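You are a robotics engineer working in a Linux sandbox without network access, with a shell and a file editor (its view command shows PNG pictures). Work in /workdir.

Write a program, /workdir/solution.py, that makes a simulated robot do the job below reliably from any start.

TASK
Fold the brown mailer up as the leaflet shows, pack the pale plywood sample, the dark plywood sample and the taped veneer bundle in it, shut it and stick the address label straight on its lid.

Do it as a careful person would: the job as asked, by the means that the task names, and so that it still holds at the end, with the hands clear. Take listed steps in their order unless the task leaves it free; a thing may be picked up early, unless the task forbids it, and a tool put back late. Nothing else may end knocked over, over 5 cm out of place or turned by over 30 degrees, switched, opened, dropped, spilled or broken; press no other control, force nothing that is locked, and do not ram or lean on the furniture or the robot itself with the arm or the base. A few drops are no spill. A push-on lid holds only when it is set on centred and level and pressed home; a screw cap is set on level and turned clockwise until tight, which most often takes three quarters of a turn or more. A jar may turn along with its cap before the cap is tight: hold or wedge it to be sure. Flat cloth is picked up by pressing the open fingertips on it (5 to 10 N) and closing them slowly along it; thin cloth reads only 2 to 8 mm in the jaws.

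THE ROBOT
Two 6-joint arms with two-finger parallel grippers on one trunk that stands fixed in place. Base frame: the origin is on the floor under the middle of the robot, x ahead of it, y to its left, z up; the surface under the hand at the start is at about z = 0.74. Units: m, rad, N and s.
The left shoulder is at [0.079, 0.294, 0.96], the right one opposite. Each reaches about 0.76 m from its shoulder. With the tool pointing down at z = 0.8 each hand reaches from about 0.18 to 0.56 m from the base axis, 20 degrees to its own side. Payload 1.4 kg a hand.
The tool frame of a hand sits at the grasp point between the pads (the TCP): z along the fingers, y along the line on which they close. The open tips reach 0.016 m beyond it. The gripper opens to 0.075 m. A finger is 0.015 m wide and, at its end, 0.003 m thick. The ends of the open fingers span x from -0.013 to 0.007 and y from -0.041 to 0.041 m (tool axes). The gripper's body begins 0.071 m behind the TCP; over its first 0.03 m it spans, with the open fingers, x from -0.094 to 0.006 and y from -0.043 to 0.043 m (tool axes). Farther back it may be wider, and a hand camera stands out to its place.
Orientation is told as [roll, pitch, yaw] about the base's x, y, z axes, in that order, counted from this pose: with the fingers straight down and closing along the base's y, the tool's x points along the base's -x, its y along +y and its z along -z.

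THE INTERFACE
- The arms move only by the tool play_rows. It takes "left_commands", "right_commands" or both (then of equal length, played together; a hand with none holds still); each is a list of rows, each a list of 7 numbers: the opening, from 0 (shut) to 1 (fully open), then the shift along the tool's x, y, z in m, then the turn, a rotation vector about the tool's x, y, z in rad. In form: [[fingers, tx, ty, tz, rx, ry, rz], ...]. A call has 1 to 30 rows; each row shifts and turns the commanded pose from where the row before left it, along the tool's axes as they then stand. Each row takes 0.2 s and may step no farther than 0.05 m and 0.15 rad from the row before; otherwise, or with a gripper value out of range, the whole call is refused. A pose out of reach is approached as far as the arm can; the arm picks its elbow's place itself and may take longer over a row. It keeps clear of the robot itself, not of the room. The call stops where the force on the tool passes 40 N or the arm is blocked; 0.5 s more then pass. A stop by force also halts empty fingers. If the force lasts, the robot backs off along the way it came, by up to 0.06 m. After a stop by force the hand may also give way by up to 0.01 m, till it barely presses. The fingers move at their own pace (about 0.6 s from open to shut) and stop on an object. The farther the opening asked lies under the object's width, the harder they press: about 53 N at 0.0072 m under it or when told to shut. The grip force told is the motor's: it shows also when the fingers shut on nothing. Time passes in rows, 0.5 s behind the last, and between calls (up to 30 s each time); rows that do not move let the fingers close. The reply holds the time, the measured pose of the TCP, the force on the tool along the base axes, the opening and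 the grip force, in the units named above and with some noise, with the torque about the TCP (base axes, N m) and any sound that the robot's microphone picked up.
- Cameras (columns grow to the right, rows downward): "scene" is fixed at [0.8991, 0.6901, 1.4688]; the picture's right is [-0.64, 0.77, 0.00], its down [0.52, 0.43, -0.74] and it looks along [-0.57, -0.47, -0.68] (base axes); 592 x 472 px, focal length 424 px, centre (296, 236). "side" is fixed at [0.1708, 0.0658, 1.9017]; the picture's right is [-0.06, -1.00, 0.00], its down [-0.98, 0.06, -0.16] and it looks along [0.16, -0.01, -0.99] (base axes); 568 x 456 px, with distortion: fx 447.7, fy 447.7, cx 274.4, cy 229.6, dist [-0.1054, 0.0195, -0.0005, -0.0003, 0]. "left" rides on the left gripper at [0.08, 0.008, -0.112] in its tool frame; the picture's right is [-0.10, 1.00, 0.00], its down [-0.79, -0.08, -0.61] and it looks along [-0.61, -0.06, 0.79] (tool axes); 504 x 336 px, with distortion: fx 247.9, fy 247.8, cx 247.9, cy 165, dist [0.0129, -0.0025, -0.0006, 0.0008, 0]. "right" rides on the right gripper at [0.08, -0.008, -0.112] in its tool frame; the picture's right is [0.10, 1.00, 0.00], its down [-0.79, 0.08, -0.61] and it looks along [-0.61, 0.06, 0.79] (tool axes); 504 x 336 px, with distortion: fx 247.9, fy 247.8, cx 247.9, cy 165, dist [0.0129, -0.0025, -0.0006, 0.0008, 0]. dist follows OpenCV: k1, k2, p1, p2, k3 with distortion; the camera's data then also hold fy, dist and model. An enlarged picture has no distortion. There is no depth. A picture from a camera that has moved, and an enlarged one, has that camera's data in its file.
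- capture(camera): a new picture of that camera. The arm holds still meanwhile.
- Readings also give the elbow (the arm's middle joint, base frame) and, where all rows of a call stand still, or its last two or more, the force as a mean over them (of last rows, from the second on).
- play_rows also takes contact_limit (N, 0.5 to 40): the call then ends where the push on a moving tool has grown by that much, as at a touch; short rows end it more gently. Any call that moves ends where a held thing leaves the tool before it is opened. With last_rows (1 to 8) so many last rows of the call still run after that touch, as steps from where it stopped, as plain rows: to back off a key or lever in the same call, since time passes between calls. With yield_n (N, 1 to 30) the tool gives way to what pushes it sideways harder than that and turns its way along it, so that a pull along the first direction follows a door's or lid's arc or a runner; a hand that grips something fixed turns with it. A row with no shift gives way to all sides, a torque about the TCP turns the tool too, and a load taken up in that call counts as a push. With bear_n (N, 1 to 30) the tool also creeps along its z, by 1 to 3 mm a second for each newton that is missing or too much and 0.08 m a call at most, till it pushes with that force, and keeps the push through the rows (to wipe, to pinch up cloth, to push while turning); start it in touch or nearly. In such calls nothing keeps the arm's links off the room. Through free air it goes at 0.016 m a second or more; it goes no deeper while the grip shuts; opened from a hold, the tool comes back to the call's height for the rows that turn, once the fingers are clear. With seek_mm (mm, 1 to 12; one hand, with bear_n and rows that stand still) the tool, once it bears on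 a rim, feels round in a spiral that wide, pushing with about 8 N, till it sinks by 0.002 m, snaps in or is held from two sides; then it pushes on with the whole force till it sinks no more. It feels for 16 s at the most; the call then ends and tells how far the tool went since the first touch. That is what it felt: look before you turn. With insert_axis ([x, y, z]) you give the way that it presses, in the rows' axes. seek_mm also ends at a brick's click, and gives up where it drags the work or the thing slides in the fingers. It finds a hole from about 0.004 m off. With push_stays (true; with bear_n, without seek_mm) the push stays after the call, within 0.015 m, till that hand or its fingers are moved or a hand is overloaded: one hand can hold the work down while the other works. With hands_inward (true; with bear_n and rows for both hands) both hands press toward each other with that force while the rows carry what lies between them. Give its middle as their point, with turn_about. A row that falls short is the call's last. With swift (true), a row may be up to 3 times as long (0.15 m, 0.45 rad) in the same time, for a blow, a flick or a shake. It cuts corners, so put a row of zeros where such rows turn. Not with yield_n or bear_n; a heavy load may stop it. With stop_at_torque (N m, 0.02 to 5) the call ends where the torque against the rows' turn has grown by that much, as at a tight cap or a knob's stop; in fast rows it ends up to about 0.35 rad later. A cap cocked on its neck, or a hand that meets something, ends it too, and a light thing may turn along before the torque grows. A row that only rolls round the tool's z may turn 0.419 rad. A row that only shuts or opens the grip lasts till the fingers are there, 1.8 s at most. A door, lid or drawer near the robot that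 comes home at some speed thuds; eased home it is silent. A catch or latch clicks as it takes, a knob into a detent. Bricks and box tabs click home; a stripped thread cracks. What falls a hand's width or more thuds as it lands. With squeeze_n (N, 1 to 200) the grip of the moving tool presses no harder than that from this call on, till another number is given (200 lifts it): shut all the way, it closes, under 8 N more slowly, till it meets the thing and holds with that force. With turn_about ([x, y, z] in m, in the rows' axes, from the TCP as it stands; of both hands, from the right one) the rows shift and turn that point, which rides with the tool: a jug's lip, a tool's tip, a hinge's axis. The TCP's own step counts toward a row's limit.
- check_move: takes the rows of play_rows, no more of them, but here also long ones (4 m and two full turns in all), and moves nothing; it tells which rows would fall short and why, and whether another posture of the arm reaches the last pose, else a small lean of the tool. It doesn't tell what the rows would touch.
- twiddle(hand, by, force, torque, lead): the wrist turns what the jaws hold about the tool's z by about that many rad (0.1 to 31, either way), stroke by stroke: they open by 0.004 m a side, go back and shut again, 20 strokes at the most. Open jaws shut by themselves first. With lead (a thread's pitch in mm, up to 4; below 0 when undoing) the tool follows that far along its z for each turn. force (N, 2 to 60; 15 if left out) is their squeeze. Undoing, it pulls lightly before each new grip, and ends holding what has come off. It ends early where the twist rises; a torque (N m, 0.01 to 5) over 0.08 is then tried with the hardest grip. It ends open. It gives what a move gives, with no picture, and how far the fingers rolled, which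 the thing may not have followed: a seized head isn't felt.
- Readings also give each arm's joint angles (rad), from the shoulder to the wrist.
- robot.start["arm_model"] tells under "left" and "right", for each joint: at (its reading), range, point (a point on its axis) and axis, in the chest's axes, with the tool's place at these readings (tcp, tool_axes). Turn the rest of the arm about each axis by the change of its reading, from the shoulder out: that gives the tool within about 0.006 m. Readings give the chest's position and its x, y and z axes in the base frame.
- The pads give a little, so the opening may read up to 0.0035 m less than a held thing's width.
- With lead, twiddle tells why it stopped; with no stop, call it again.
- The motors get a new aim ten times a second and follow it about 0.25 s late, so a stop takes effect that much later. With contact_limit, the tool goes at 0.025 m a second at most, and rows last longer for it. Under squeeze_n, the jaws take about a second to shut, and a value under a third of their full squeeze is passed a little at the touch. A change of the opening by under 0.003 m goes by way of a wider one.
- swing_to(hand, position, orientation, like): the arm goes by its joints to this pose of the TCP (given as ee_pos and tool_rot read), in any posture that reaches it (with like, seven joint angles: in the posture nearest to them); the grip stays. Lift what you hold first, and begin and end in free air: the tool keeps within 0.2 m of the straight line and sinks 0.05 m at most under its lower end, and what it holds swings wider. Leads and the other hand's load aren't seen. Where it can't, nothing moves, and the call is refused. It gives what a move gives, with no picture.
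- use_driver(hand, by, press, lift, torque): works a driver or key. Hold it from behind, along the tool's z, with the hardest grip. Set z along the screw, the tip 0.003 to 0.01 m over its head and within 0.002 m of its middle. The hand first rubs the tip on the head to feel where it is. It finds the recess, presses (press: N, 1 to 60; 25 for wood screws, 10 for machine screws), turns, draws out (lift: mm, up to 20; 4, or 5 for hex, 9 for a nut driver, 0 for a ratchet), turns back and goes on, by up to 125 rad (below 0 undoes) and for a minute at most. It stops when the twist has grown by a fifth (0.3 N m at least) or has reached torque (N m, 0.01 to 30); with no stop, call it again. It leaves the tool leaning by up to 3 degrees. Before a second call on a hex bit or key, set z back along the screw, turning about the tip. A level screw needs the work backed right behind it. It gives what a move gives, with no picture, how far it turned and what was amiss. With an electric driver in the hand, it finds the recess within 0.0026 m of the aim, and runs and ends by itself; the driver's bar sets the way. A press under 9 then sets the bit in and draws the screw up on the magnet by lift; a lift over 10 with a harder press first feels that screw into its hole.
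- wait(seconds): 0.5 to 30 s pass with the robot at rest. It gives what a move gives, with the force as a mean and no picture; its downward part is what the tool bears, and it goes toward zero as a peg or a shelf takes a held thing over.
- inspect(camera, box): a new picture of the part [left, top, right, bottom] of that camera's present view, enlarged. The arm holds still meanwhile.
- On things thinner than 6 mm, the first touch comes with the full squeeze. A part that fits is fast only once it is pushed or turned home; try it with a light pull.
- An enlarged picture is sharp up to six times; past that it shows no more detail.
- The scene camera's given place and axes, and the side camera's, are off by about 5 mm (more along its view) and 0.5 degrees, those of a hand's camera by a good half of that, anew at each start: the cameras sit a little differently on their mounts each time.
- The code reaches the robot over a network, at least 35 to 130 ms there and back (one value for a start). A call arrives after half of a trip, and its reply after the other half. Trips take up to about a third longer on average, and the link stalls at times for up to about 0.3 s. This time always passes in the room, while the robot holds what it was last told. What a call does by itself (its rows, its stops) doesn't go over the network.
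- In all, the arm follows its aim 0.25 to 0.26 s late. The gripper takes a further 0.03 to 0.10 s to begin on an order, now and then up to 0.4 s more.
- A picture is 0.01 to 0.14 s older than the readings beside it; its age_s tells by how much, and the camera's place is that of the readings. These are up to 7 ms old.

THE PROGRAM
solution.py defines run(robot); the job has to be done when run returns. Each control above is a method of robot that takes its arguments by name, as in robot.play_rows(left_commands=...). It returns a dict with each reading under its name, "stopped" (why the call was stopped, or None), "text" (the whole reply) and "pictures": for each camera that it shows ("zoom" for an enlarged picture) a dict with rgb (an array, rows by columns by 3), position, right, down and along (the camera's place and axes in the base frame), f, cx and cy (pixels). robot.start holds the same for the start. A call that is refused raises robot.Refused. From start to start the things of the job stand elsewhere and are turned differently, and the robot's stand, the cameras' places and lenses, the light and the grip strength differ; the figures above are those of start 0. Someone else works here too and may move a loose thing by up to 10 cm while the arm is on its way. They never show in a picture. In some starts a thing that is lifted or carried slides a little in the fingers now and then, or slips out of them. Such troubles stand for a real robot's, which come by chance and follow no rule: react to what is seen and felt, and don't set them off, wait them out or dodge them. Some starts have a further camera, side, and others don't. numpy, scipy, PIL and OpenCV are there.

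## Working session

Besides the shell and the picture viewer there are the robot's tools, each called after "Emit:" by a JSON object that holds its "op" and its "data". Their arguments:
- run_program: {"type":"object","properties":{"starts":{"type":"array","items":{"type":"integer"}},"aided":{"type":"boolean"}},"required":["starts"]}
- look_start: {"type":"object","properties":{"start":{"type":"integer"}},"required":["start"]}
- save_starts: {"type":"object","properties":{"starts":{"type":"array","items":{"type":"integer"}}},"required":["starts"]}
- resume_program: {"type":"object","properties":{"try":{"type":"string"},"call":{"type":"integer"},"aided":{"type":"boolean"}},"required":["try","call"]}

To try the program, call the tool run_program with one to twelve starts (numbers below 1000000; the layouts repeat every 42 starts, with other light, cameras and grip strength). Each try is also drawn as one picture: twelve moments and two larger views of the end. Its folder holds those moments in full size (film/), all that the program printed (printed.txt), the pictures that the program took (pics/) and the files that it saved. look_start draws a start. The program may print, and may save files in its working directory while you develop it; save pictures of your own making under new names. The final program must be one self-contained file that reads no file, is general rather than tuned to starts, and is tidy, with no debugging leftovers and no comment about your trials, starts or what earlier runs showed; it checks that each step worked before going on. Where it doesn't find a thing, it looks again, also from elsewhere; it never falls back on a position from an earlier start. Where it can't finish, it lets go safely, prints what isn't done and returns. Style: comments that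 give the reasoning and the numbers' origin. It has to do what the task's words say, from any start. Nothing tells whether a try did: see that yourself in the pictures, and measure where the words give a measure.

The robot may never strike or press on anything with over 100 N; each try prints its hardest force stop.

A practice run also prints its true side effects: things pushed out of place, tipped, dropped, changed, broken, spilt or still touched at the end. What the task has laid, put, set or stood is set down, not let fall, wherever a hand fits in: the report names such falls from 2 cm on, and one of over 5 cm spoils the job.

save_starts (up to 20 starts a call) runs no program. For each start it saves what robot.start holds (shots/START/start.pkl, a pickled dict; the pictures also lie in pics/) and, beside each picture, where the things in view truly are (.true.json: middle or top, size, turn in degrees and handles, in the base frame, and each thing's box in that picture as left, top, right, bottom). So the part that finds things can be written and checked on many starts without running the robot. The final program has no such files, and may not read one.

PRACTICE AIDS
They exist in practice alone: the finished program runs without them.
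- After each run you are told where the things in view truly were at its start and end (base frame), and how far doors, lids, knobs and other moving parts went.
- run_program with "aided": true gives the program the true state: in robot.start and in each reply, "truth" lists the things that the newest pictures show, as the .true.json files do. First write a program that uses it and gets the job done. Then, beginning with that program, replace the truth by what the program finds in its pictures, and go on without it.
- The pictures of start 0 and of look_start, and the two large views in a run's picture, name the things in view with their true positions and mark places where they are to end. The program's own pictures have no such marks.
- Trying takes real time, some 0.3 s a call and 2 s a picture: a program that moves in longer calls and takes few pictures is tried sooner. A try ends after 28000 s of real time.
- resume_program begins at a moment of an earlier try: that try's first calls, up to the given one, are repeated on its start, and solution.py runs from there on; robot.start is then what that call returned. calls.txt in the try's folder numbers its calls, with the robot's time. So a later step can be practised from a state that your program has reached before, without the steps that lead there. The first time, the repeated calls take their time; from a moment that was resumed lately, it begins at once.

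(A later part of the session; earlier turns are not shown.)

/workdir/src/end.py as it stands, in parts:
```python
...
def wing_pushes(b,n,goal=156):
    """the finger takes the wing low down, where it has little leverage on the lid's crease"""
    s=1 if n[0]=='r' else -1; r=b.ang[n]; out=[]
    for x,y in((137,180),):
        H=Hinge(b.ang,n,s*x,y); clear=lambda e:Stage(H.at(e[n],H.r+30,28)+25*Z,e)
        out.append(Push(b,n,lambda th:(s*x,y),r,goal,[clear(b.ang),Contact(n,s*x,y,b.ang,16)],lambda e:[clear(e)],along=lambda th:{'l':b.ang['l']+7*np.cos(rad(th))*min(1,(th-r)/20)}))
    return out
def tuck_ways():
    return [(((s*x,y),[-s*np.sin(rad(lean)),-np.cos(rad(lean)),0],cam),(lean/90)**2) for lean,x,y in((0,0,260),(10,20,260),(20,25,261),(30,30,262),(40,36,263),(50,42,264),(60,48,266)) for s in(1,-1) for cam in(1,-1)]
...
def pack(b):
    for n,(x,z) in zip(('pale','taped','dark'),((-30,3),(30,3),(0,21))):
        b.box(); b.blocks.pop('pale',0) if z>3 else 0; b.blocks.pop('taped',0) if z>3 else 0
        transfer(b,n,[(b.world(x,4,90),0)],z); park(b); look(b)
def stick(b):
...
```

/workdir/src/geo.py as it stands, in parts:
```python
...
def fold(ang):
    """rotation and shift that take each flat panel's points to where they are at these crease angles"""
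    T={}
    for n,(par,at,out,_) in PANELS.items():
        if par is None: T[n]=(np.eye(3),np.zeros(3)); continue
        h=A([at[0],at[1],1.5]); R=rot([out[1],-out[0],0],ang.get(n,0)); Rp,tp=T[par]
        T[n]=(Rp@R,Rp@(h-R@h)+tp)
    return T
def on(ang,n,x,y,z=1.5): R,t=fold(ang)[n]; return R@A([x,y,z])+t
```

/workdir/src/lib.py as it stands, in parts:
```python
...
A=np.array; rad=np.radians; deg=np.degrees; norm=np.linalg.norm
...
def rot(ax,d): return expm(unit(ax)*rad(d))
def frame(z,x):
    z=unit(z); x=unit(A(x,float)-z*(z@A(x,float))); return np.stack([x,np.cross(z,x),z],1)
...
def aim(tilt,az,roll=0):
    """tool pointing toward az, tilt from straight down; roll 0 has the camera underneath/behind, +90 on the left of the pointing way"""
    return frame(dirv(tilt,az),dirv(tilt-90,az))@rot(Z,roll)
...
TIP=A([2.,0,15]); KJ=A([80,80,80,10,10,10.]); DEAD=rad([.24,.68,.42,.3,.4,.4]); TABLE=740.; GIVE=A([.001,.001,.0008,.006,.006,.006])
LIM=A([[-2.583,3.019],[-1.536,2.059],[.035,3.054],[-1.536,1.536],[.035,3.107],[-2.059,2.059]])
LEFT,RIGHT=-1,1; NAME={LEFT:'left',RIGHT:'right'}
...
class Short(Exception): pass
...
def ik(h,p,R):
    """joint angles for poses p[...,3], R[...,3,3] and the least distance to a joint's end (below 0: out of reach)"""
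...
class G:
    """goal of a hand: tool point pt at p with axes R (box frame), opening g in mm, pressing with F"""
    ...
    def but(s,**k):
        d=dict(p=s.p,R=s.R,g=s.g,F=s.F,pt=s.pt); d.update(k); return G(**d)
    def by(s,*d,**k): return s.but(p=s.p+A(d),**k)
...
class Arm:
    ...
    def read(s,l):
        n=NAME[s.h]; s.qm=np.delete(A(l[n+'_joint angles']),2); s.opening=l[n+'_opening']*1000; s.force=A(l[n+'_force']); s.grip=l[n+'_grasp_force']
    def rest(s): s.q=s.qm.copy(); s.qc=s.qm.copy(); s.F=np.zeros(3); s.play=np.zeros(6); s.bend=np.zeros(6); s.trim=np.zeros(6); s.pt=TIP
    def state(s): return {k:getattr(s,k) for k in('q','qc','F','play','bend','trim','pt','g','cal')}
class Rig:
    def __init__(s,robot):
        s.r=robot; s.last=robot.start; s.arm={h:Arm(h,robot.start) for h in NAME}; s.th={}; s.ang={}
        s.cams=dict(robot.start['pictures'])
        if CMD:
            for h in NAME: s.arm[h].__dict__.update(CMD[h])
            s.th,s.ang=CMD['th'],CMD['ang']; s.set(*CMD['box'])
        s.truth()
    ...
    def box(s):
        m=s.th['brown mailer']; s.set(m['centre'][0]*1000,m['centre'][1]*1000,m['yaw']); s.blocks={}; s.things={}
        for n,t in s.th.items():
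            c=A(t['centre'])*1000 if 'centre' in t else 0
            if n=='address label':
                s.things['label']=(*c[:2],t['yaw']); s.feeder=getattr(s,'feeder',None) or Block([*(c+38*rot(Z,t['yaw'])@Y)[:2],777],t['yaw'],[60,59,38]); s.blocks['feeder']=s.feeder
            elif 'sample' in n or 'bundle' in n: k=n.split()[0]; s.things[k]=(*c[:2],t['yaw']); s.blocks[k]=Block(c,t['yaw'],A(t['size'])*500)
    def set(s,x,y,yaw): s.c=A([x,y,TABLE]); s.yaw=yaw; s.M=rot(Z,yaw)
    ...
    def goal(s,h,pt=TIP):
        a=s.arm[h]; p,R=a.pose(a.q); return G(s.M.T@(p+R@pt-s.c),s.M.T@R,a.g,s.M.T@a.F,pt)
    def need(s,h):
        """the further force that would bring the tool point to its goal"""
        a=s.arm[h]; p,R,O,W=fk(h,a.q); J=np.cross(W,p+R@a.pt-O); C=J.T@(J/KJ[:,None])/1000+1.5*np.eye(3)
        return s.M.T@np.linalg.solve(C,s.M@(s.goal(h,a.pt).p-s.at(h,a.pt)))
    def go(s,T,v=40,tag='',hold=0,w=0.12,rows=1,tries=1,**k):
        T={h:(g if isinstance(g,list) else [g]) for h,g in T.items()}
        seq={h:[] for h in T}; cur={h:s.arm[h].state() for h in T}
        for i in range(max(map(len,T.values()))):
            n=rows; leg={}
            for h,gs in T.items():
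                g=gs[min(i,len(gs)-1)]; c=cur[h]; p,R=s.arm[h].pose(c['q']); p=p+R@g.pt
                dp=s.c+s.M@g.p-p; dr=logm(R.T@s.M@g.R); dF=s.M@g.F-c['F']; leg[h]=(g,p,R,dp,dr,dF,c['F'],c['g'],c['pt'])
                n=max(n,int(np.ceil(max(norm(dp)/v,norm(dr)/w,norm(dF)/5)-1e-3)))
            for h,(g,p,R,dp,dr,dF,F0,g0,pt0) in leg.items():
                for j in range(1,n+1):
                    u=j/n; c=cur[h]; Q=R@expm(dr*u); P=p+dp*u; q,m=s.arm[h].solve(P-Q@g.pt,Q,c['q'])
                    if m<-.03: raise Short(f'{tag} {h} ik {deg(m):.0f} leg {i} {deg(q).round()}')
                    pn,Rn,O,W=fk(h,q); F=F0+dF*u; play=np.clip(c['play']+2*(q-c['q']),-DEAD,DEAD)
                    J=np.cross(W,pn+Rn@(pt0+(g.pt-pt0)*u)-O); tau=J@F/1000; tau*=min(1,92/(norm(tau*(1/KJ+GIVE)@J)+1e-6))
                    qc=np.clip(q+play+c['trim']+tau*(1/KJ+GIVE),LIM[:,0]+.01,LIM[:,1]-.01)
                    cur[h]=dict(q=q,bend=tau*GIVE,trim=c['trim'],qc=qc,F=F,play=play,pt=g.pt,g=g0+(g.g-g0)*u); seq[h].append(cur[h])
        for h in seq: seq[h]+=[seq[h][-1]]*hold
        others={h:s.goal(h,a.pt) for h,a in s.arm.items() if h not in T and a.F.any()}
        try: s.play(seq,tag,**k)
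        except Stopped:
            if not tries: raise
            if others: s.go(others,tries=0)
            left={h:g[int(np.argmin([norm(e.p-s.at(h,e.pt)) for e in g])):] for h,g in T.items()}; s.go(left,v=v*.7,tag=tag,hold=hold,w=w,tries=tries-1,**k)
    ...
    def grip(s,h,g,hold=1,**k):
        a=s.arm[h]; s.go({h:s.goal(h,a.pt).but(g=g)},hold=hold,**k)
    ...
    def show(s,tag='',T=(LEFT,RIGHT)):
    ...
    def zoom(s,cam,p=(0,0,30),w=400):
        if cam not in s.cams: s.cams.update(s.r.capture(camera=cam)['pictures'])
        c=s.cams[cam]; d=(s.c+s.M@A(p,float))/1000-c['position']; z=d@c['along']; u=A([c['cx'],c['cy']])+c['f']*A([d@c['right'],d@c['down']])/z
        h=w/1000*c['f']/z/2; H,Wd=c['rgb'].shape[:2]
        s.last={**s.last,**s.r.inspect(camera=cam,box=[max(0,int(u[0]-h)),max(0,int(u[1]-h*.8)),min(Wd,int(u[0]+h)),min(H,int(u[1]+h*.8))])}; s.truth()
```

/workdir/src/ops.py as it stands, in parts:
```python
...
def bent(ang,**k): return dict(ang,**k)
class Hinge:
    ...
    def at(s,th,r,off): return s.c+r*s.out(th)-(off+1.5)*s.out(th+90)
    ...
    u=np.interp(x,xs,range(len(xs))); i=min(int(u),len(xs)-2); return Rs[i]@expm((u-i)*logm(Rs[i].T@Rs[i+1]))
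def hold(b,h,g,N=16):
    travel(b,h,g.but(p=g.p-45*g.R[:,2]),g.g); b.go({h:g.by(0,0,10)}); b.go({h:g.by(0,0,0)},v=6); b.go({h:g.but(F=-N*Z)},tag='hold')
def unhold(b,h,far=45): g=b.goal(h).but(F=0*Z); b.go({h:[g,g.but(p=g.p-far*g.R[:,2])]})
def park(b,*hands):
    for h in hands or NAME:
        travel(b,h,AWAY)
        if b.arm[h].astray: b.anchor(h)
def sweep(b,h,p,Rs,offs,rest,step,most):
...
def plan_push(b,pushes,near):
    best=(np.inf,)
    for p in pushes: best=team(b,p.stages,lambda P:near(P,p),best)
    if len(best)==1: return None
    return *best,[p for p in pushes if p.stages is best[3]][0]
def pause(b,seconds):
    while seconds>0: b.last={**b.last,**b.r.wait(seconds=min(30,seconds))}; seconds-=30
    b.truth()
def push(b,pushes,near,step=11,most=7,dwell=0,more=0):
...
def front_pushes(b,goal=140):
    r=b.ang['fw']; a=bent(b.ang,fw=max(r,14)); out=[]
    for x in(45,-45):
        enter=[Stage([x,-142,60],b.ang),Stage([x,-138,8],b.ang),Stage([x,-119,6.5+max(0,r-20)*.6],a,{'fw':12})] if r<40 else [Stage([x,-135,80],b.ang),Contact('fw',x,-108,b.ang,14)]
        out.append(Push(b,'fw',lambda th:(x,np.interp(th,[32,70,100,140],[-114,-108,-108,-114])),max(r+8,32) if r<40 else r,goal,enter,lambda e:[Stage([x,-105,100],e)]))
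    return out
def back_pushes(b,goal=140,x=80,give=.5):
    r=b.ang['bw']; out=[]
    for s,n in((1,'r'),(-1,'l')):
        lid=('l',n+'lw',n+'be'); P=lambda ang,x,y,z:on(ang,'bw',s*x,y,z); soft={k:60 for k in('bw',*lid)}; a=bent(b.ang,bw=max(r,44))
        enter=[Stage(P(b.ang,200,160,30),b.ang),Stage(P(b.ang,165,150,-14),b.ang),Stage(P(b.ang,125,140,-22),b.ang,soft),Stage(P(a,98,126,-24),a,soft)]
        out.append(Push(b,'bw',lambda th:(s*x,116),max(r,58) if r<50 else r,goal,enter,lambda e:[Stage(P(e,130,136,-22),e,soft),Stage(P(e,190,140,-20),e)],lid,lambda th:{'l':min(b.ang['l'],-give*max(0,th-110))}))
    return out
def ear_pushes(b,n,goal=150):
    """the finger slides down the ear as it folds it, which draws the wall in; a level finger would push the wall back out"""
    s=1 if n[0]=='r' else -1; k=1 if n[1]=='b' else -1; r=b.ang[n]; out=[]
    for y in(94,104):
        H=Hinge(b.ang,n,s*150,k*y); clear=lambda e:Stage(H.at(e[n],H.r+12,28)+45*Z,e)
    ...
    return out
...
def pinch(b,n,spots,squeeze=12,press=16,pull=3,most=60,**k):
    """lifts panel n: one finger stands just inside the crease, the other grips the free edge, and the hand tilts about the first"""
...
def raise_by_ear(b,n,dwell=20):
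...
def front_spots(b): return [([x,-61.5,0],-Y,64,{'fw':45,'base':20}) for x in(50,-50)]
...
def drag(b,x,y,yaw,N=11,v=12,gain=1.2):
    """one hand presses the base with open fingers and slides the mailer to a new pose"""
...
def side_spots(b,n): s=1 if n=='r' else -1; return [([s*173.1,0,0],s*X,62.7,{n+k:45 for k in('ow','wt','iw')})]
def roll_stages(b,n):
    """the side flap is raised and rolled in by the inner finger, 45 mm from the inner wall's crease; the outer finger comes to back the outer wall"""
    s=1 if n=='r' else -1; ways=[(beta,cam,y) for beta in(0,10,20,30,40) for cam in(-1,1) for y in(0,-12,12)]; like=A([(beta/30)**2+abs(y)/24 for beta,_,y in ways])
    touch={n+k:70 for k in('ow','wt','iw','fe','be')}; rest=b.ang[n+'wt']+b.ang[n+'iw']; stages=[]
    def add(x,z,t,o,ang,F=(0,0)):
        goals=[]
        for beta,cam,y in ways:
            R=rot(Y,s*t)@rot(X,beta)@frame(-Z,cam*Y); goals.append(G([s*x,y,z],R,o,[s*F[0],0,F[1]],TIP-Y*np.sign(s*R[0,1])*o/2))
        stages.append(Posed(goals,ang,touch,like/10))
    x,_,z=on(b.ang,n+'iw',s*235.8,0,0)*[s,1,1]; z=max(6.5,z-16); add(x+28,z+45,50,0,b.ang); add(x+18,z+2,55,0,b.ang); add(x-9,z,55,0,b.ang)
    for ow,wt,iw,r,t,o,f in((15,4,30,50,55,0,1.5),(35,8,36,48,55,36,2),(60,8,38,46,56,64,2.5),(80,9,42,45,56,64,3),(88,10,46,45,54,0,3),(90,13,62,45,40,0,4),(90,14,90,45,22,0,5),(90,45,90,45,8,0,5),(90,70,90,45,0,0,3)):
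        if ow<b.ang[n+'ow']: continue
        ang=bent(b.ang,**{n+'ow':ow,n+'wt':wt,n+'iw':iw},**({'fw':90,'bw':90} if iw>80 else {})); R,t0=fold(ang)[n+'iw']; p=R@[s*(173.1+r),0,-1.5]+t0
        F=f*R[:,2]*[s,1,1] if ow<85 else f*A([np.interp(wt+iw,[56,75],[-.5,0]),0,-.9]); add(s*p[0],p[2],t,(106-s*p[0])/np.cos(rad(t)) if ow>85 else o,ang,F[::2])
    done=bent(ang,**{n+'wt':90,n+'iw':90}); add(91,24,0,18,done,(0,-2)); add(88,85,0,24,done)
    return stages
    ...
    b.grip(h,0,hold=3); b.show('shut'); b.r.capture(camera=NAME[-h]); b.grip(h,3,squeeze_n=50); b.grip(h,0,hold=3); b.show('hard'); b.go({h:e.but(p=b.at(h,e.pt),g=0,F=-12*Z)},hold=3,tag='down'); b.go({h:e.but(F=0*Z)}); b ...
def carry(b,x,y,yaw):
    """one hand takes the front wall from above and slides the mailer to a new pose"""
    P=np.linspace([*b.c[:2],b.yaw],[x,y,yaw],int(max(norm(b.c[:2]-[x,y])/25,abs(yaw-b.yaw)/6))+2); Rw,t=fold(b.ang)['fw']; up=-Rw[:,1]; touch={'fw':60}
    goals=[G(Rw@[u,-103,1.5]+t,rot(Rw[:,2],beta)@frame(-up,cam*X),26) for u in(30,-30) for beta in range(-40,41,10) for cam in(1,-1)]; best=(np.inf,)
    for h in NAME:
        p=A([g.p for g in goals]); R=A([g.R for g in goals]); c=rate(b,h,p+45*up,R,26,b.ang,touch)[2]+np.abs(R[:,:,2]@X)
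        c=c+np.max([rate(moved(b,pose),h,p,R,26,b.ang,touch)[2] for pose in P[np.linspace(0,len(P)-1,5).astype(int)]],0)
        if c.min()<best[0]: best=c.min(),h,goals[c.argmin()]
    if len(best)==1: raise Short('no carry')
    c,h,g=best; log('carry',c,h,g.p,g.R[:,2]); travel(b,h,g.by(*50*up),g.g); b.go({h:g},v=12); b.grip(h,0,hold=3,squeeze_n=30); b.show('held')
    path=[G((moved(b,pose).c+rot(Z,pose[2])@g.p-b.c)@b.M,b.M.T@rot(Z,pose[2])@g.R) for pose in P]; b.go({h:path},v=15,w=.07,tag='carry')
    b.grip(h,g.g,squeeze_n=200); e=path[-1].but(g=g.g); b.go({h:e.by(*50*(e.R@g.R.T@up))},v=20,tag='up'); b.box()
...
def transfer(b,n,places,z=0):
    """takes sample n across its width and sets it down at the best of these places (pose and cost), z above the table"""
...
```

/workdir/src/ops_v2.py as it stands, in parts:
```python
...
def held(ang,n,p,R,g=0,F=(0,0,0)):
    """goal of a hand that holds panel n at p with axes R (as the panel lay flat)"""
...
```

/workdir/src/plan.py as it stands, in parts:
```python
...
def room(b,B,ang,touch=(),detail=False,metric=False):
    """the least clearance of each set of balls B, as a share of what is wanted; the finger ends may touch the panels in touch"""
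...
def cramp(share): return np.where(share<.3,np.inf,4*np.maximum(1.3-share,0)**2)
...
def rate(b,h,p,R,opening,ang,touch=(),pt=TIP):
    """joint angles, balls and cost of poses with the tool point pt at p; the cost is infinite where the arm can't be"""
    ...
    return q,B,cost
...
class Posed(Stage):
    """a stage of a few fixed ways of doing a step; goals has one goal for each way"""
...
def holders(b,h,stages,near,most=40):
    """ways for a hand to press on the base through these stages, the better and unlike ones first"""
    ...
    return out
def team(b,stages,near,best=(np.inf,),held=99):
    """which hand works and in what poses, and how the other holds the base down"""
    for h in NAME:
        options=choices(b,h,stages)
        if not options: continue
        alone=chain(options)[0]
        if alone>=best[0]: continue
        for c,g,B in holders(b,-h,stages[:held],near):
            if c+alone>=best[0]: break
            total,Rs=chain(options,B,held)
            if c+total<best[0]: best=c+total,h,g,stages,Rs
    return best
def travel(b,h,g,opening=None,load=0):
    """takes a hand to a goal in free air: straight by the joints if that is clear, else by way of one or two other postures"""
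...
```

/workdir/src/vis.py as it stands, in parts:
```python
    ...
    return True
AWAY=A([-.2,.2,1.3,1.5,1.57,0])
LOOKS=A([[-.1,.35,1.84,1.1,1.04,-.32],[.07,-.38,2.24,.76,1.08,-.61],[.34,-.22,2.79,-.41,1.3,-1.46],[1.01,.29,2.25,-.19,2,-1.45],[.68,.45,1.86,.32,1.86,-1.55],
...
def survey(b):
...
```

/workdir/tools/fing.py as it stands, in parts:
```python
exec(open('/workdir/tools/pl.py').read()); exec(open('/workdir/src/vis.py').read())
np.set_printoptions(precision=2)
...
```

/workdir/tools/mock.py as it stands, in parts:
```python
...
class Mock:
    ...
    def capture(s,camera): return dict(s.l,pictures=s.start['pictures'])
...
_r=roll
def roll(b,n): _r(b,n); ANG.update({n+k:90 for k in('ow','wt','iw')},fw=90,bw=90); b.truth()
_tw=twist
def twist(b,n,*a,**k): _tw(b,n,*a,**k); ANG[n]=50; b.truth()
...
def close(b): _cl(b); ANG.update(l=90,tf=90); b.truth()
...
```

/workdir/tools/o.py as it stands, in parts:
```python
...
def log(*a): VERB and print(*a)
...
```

```bash
cd /workdir; export OMP_NUM_THREADS=1
python3 - <<'E'
import re
p='/workdir/src/plan.py'; s=open(p).read()
s=s.replace('''def team(b,stages,near,best=(np.inf,),held=99):''','''UPRIGHT=87
def wall_grip(way,fw,o=0,F=0):
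    x,beta,cam=way; R,t=fold({'fw':fw})['fw']; g=G(R@[x,-100,1.5]+t,rot(R[:,2],beta)@frame(R[:,1],cam*X),o,-F*Z); g.way=way; return g
def handles(b,h,stages,lift=0,most=30):
    """ways for a hand to hold the mailer by its front wall, from above, through these stages"""
    ways=[(x,beta,cam) for x in(-62,-32,32,62) for beta in range(-50,51,10) for cam in(1,-1)]; now=b.ang['fw']; touch={'fw':60}
    def cost(goals,o,ang): return rate(b,h,A([g.p for g in goals]),A([g.R for g in goals]),o,ang,touch)[1:]
    first=[wall_grip(w,now) for w in ways]; held=[wall_grip(w,UPRIGHT) for w in ways]; there=bent(b.ang,fw=UPRIGHT); B,c=cost(held,3,there)
    worst=np.max([cost([g.but(p=g.p-d*g.R[:,2]) for g in first],28,b.ang)[1] for d in(0,55)]+[cost([g.by(0,0,lift) for g in held],3,{})[1]*0],0); ok=np.flatnonzero(c<np.inf)
    if not len(ok): return []
    for ang in {str(s.ang):s.ang for s in stages}.values(): c[ok]=np.maximum(c[ok],cramp(room(b,B[ok],bent(ang,fw=UPRIGHT),touch)))
    c+=worst+A([(beta/40)**2+(abs(x)-32)/40 for x,beta,_ in ways])
    return [(c[i],held[i],B[i]) for i in np.argsort(c)[:most] if c[i]<np.inf]
def team(b,stages,near,best=(np.inf,),held=99):''')
s=s.replace("for c,g,B in holders(b,-h,stages[:held],near):","for c,g,B in holders(b,-h,stages[:held],near) if near else handles(b,-h,stages):")
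s=s.replace("+[cost([g.by(0,0,lift) for g in held],3,{})[1]*0],0)",",0)").replace("def handles(b,h,stages,lift=0,most=30)","def handles(b,h,stages,most=30)")
open(p,'w').write(s)
p='/workdir/src/ops.py'; s=open(p).read()
s=s.replace('''def hold(b,h,g,N=16):
    travel''','''def grab(b,h,way,N=12):
    """takes the front wall from above, sets it upright and leans on it"""
    g=wall_grip(way,b.ang['fw'],28); travel(b,h,g.but(p=g.p-55*g.R[:,2]),28); b.go({h:g},v=14); b.grip(h,0,hold=3,squeeze_n=50); b.show('grab',[h])
    b.go({h:[g.but(g=0,F=-6*Z),wall_grip(way,UPRIGHT,0,N)]},v=8,w=.06,tag='handle'); b.handle=way
def hold(b,h,g,N=16):
    if hasattr(g,'way'): return grab(b,h,g.way)
    travel''')
s=s.replace('''def unhold(b,h,far=45): g=b.goal(h)''','''def unhold(b,h,far=45):
    if b.handle:
        g=wall_grip(b.handle,UPRIGHT,28); b.handle=None; b.go({h:g.but(g=0,F=-3*Z)}); b.go({h:g},rows=4,squeeze_n=200); return b.go({h:g.but(p=g.p-55*g.R[:,2])},v=20)
    g=b.goal(h)''')
s=s.replace("lambda P:near(P,p),best)","near and(lambda P:near(P,p)),best)")
s=s.replace("        travel(b,h,AWAY)\n","        travel(b,h,WATCH,75)\n")
i=s.index('def roll_stages'); j=s.index('def carry')
s=s[:i]+'''ROLL=((15,4,4,0,1.2),(35,6,6,0,1.5),(60,7,6,0,1.7),(80,7,6,0,2),(90,8,7,1,2.5),(90,25,12,1,3),(90,42,22,1,3.5),(90,60,40,1,4),(90,75,58,1,4),(90,84,72,1,3),(90,88,82,1,2))
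def roll_stages(b,n,r=45):
    """the side flap is raised and rolled in by the inner finger, r from the inner wall's crease; the outer finger comes to back the outer wall"""
    s=1 if n=='r' else -1; ways=[(beta,cam,y) for beta in(0,10,20,30,40) for cam in(-1,1) for y in(0,-12,-22)]; like=A([(beta/30)**2+abs(y+10)/24 for beta,_,y in ways])
    touch={n+k:70 for k in('ow','wt','iw','fe','be')}; names=[n+k for k in('ow','wt','iw')]; rest=A([b.ang[k] for k in names]); stages=[]; now=bent(b.ang,fw=UPRIGHT)
    def add(x,z,t,o,ang,F=(0,0)):
        goals=[]
        for beta,cam,y in ways:
            R=rot(Y,s*t)@rot(X,beta)@frame(-Z,cam*Y); goals.append(G([s*x,y,z],R,o,[s*F[0],0,F[1]],TIP-Y*np.sign(s*R[0,1])*o/2))
        stages.append(Posed(goals,ang,touch,like/10))
    def spot(ang,gap=0): R,t=fold(ang)[n+'iw']; return (R@[s*(173.1+r),0,-1.5-gap]+t)*[s,1,1],R[:,2]*[s,1,1]
    tilt=lambda folded:np.interp(folded,[56,75,104,135,160],[55,40,22,8,0])
    if rest.sum()<60:
        x,_,z=on(now,n+'iw',s*235.8,0,0)*[s,1,1]; z=max(6.5,z-20); add(x+30,z+45,50,0,now); add(x+20,z+2,55,0,now); add(x-14,z,55,0,now)
    else:
        for gap in(50,25,8): p,_=spot(now,gap); add(p[0],p[2]+max(0,gap-25),tilt(rest[1:].sum()),0,now)
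    for *angles,backed,f in ROLL:
        if angles[0]<rest[0]: continue
        ow,wt,iw=np.maximum(angles,rest); ang=bent(now,**dict(zip(names,(ow,wt,iw))),**({'bw':90} if wt+iw>120 else {})); p,normal=spot(ang); t=tilt(wt+iw)
        add(p[0],p[2],t,backed*min(75,(106-p[0])/np.cos(rad(t))),ang,f*(normal[::2] if wt+iw<60 else A([np.interp(wt+iw,[60,100],[-.4,0]),-.9])))
    done=bent(ang,**{n+'wt':90,n+'iw':90}); add(91,22,0,18,done,(0,-2)); add(88,85,0,24,done)
    return stages
def roll(b,n,r=45,lift=34):
    stages=roll_stages(b,n,r); plan=team(b,stages,None)
    if len(plan)==1: raise Short('no plan')
    cost,h,g,_,goals=plan; log('plan roll',n,round(cost,1),NAME[h],goals[-1].p,goals[-1].R[:,2],goals[-1].R[:,0],'hold',g.way); flat=sum(b.ang[n+k] for k in('ow','wt','iw'))<20
    travel(b,h,goals[0],0); hold(b,-h,g)
    if flat: b.go({-h:[g,g.by(0,0,lift)]},v=8,tag='lift')
    b.go({h:goals[1]},v=15); b.last={**b.last,**b.r.capture(camera=NAME[h])}; b.go({h:goals[2]},v=6,tag='under',squeeze_n=25); dF=0*Z
    b.go({-h:[g,g.but(F=-13*Z)],h:goals[3]},v=6,tag='lower')
    for i,e in enumerate(goals[3:-1]):
        for k in range(1+2*(e.p[2]<70 and e.g>0)):
            b.go({h:e.but(F=e.F+dF)},v=8,w=.07,tag=f'roll{i}'); need=b.need(h); dF=dF+.6*need; dF*=min(1,8/norm(dF))
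            if norm(need)<1.2: break
    b.grip(h,0,hold=3); b.show('shut'); b.zoom('scene',(0,0,40),330); b.grip(h,3,squeeze_n=50); b.grip(h,0,hold=3); b.show('hard'); b.go({h:e.but(p=b.at(h,e.pt),g=0,F=-14*Z)},hold=3,tag='down'); b.zoom('scene',(0,0,40),330)
    b.go({h:e.but(F=0*Z)}); b.grip(h,20,squeeze_n=200); b.go({h:goals[-1]},v=20,squeeze_n=200,tag='up'); unhold(b,-h); b.show('done')
'''+s[j:]
open(p,'w').write(s)
p='/workdir/src/lib.py'; s=open(p).read()
s=s.replace("s.th={}; s.ang={}\n","s.th={}; s.ang={}; s.handle=None; s.nz=0\n")
s=s.replace('''        except Stopped:
            if not tries: raise''','''        except Stopped:
            tries+=.75*('left the tool' in s.last['text'])
            if tries<1: raise''')
s=s.replace("if others: s.go(others,tries=0)","if others: s.go(others,tries=.9)")
s=s.replace("""        if cam not in s.cams: s.cams.update(s.r.capture(camera=cam)['pictures'])
""","""        if cam not in s.cams or cam in NAME.values(): s.cams.update(s.r.capture(camera=cam)['pictures'])
        s.nz+=1
""")
open(p,'w').write(s)
p='/workdir/src/vis.py'; s=open(p).read()
s=s.replace("AWAY=A([-.2,.2,1.3,1.5,1.57,0])","AWAY=A([-.2,.2,1.3,1.5,1.57,0]); WATCH=ik(RIGHT,A([265.,-250,1040])-aim(37,56)@TIP,aim(37,56))[0]")
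open(p,'w').write(s)
E
cat > src/x10.py <<'E'
LK=open('looks.pkl','wb')
def retreat(b):
    for h in NAME:
        if norm(b.at(h)[:2])<260 and b.at(h)[2]<260:
            g=b.goal(h).but(p=b.at(h),F=0*Z); b.go({h:g.but(g=min(75,b.arm[h].opening+14*(b.arm[h].opening>1)))},squeeze_n=200); g=b.goal(h); b.go({h:g.but(p=g.p-70*g.R[:,2])},v=20)
    b.handle=None; park(b)
def look(b):
    cams=[c for c in('side','scene','left','right') if c in b.cams or c=='scene']; seen=set()
    for c in cams: b.zoom(c,(0,10,70),560); seen|={t['name'] for t in b.last.get('truth',[])}
    b.box(); log('ANG',b.last['t'],{k:round(v) for k,v in b.ang.items() if abs(v)>2})
    pickle.dump(dict(t=b.last['t'],nz=b.nz,cams=cams,th=b.th,ang=b.ang,seen=seen,arm={h:dict(a.state(),qm=a.qm) for h,a in b.arm.items()}),LK); LK.flush()
def until(b,done,step,tries=3):
    for i in range(tries):
        if done and done(b.ang): return
        try: step(i); park(b); ok=True
        except Short as e: log('RETRY',e); retreat(b); ok=False
        look(b)
        if ok and not done: return
    if not(done and done(b.ang)): raise Short('gave up')
def first(b,options,*a,**k):
    for pushes in options:
        try: return push(b,pushes,near_hinge,*a,**k)
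        except Short as e:
            if str(e)!='no plan': raise
    raise Short('no plan')
def clear_away(b):
    for n,places in(('pale',[((420,440,0),0)]),('dark',[((540,540,30),0)]),('taped',[((340,-480,0),0)])):
        x,y,_=b.things[n]
        if abs(y)<300: transfer(b,n,places); park(b); b.zoom('scene',(0,0,0),1500); b.box()
def upheld(b): c=copy.copy(b); c.ang=bent(b.ang,fw=UPRIGHT); return c
def run(robot):
    b=Rig(robot); low=(-2.4,-3.3,-1.6); goals=(150,146,141)
    try:
        survey(b); park(b); look(b); clear_away(b); drag(b,425,20,b.yaw,gain=1.4); park(b); look(b)
        until(b,lambda a:a['bw']>22,lambda i:raise_by_ear(b,'bw'))
        until(b,lambda a:a['bw']>70,lambda i:first(b,(back_pushes(b,g) for g in goals),most=9,dwell=15))
        until(b,lambda a:a['fw']>11,lambda i:pinch(b,'fw',front_spots(b),low=low[i%3]),7)
        until(b,lambda a:a['fw']>66,lambda i:first(b,(front_pushes(b,g) for g in goals),most=9,dwell=15))
        until(b,None,lambda i:carry(b,430,0,-90))
        for n in('rbe','rfe','lbe','lfe'): until(b,lambda a:a[n]>72,lambda i:push(b,ear_pushes(upheld(b),n,145),None,22,3,dwell=12))
        for n,y in(('r',50),('l',-50))[::1-2*(VAR==2)]:
            until(b,None,lambda i:carry(b,425,y,-90))
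            def once(i):
                if b.ang['bw']<83: until(b,None,lambda i:push(b,back_pushes(upheld(b),94),None,8,3,dwell=2))
                roll(b,n,(45,38,52,45)[VAR%4])
            until(b,lambda a:a[n+'wt']>70 and a[n+'ow']>80,once,2)
        until(b,None,lambda i:carry(b,410,0,-90))
        for n in('rlw','llw'): until(b,lambda a:a[n]>65,lambda i:push(b,wing_pushes(b,n),None,16,4,dwell=12))
        pack(b)
        until(b,lambda a:a['tf']>42,lambda i:twist(b,'tf',tuck_ways(),[[{'tf':g,'l':-8},{'l':0,'tf':.6*g-3}] for g in(95,88,80)],press=3))
        until(b,None,lambda i:close(b)); pause(b,20); look(b)
        stick(b); park(b); look(b)
    except Short as e: log('FAIL',e); look(b)
E
sed -i 's/^def roll(b,n): _r(b,n)/def roll(b,n,*a): _r(b,n,*a)/' tools/mock.py
python3 tools/mk.py x10; time python3 tools/mock.py 33; python3 -c "
exec(open('/workdir/tools/o.py').read()); print(WATCH,deg(WATCH),deg(LIM.T))"
```

```text
time 763.4999999999989 cpu 25
transfer pale 0.0 left [-215.7  -96.7    4. ] [ 0.  0. -1.] [-404.5 -185.3    4. ]
drag 0.0 -1 [0.  0.  4.5] [ 0.  0. -1.]
drag 33.2 L[-18 -43 4] d[0 0 0] F[0 0 0] o72 
ear bw 1.2 right (1, 1, 1, 26) 60 hold [-44.  -22.    4.5] [ 0.  0. -1.] 56
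plan bw 13.8 right 80 hold [ 44.  -44.    4.5] [ 0.   0.7 -0.7] 0
pinch fw 4.8 right top 36 beta 26 [ 50.  -57.    4.9] [ 0.9  0.  -0.4]
plan fw 20.1 left -45 hold [66.  22.   4.5] [-0.2  0.1 -1. ] 0
carry 0.0 -1 [ 30.  -67.3  42.6] [ 0.   0.1 -1. ]
carry 241.5 L[67 -40 43] d[0 0 0] F[0 0 0] 
plan rbe 1.9 right 150 hold [-32.  -63.5  39.9] [ 0.6  0.  -0.8] 0
plan rfe 0.7 right 150 hold [-32.  -63.5  39.9] [ 0.3  0.  -0.9] 0
plan lbe 1.9 left -150 hold [ 32.  -63.5  39.9] [-0.6  0.  -0.8] 0
plan lfe 0.7 left -150 hold [ 32.  -63.5  39.9] [-0.3  0.  -0.9] 0
carry 0.0 -1 [ 30.  -67.3  42.6] [ 0.   0.1 -1. ]
carry 385.8 L[-20 -72 42] d[0 0 0] F[0 0 0] 
plan bw 1.8 right 80 hold [-32.  -63.5  39.9] [ 0.   0.1 -1. ] 0
plan roll r 2.2 right [ 88. -12.  85.] [ 0.   0.3 -0.9] [ 0.  -0.9 -0.3] hold (-32, -40, -1)
carry 0.0 -1 [-30.  -61.5  43. ] [ 0.  0. -1.]
carry 477.2 L[70 -62 43] d[0 0 0] F[0 0 0] 
plan roll l 2.3 left [-88. -12.  85.] [ 0.   0.3 -0.9] [ 0.  -0.9 -0.3] hold (32, 40, 1)
carry 0.0 -1 [-30.  -61.5  43. ] [ 0.  0. -1.]
carry 540.2 L[-79 -78 42] d[0 0 0] F[0 0 0] 
plan rlw 0.9 right 137 hold [-32.  -63.5  39.9] [ 0.2  0.1 -1. ] 0
plan llw 0.9 left -137 hold [ 32.  -63.5  39.9] [-0.2  0.1 -1. ] 0
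transfer pale 1.4 left [-440.    10.     6.9] [ 0.   0.6 -0.8] [-30.    4.    9.9]
transfer taped 1.4 right [497.   89.    6.9] [-0.5  0.4 -0.8] [30.   4.   9.9]
transfer dark 1.4 left [-325.   227.     6.9] [ 0.1  0.6 -0.8] [ 0.   4.  27.9]
plan twist tf 2.7 right [{'tf': 95, 'l': -8}, {'l': 0, 'tf': 54.0}] [ 36.   61.5 203. ] [-0.6 -0.  -0.8] [ 0.8 -0.  -0.6] None
plan close 2.2 left [  0.   51.8 177.1] [ 0.5  0.1 -0.9] [56, 56, 59, 61, 54, 46, 47, 53, 60, 62, 61, 75, 75, 75, 75]
press 721.3 L[0 -16 72] d[0 0 0] F[0 0 0] o75 
label 0.4444444444444444 [ 0.2  0.8 -0.6]
press 0.0022139481734484434

[-0.1 -0.5  1.9  1.3  1.  -0.9] [ -3.6 -26.7 110.6  75.3  58.7 -53.7] [[-148.  -88.    2.  -88.    2. -118.]
 [ 173.  118.  175.   88.  178.  118.]]
real	0m26.165s
user	0m24.375s
sys	0m1.055s
```

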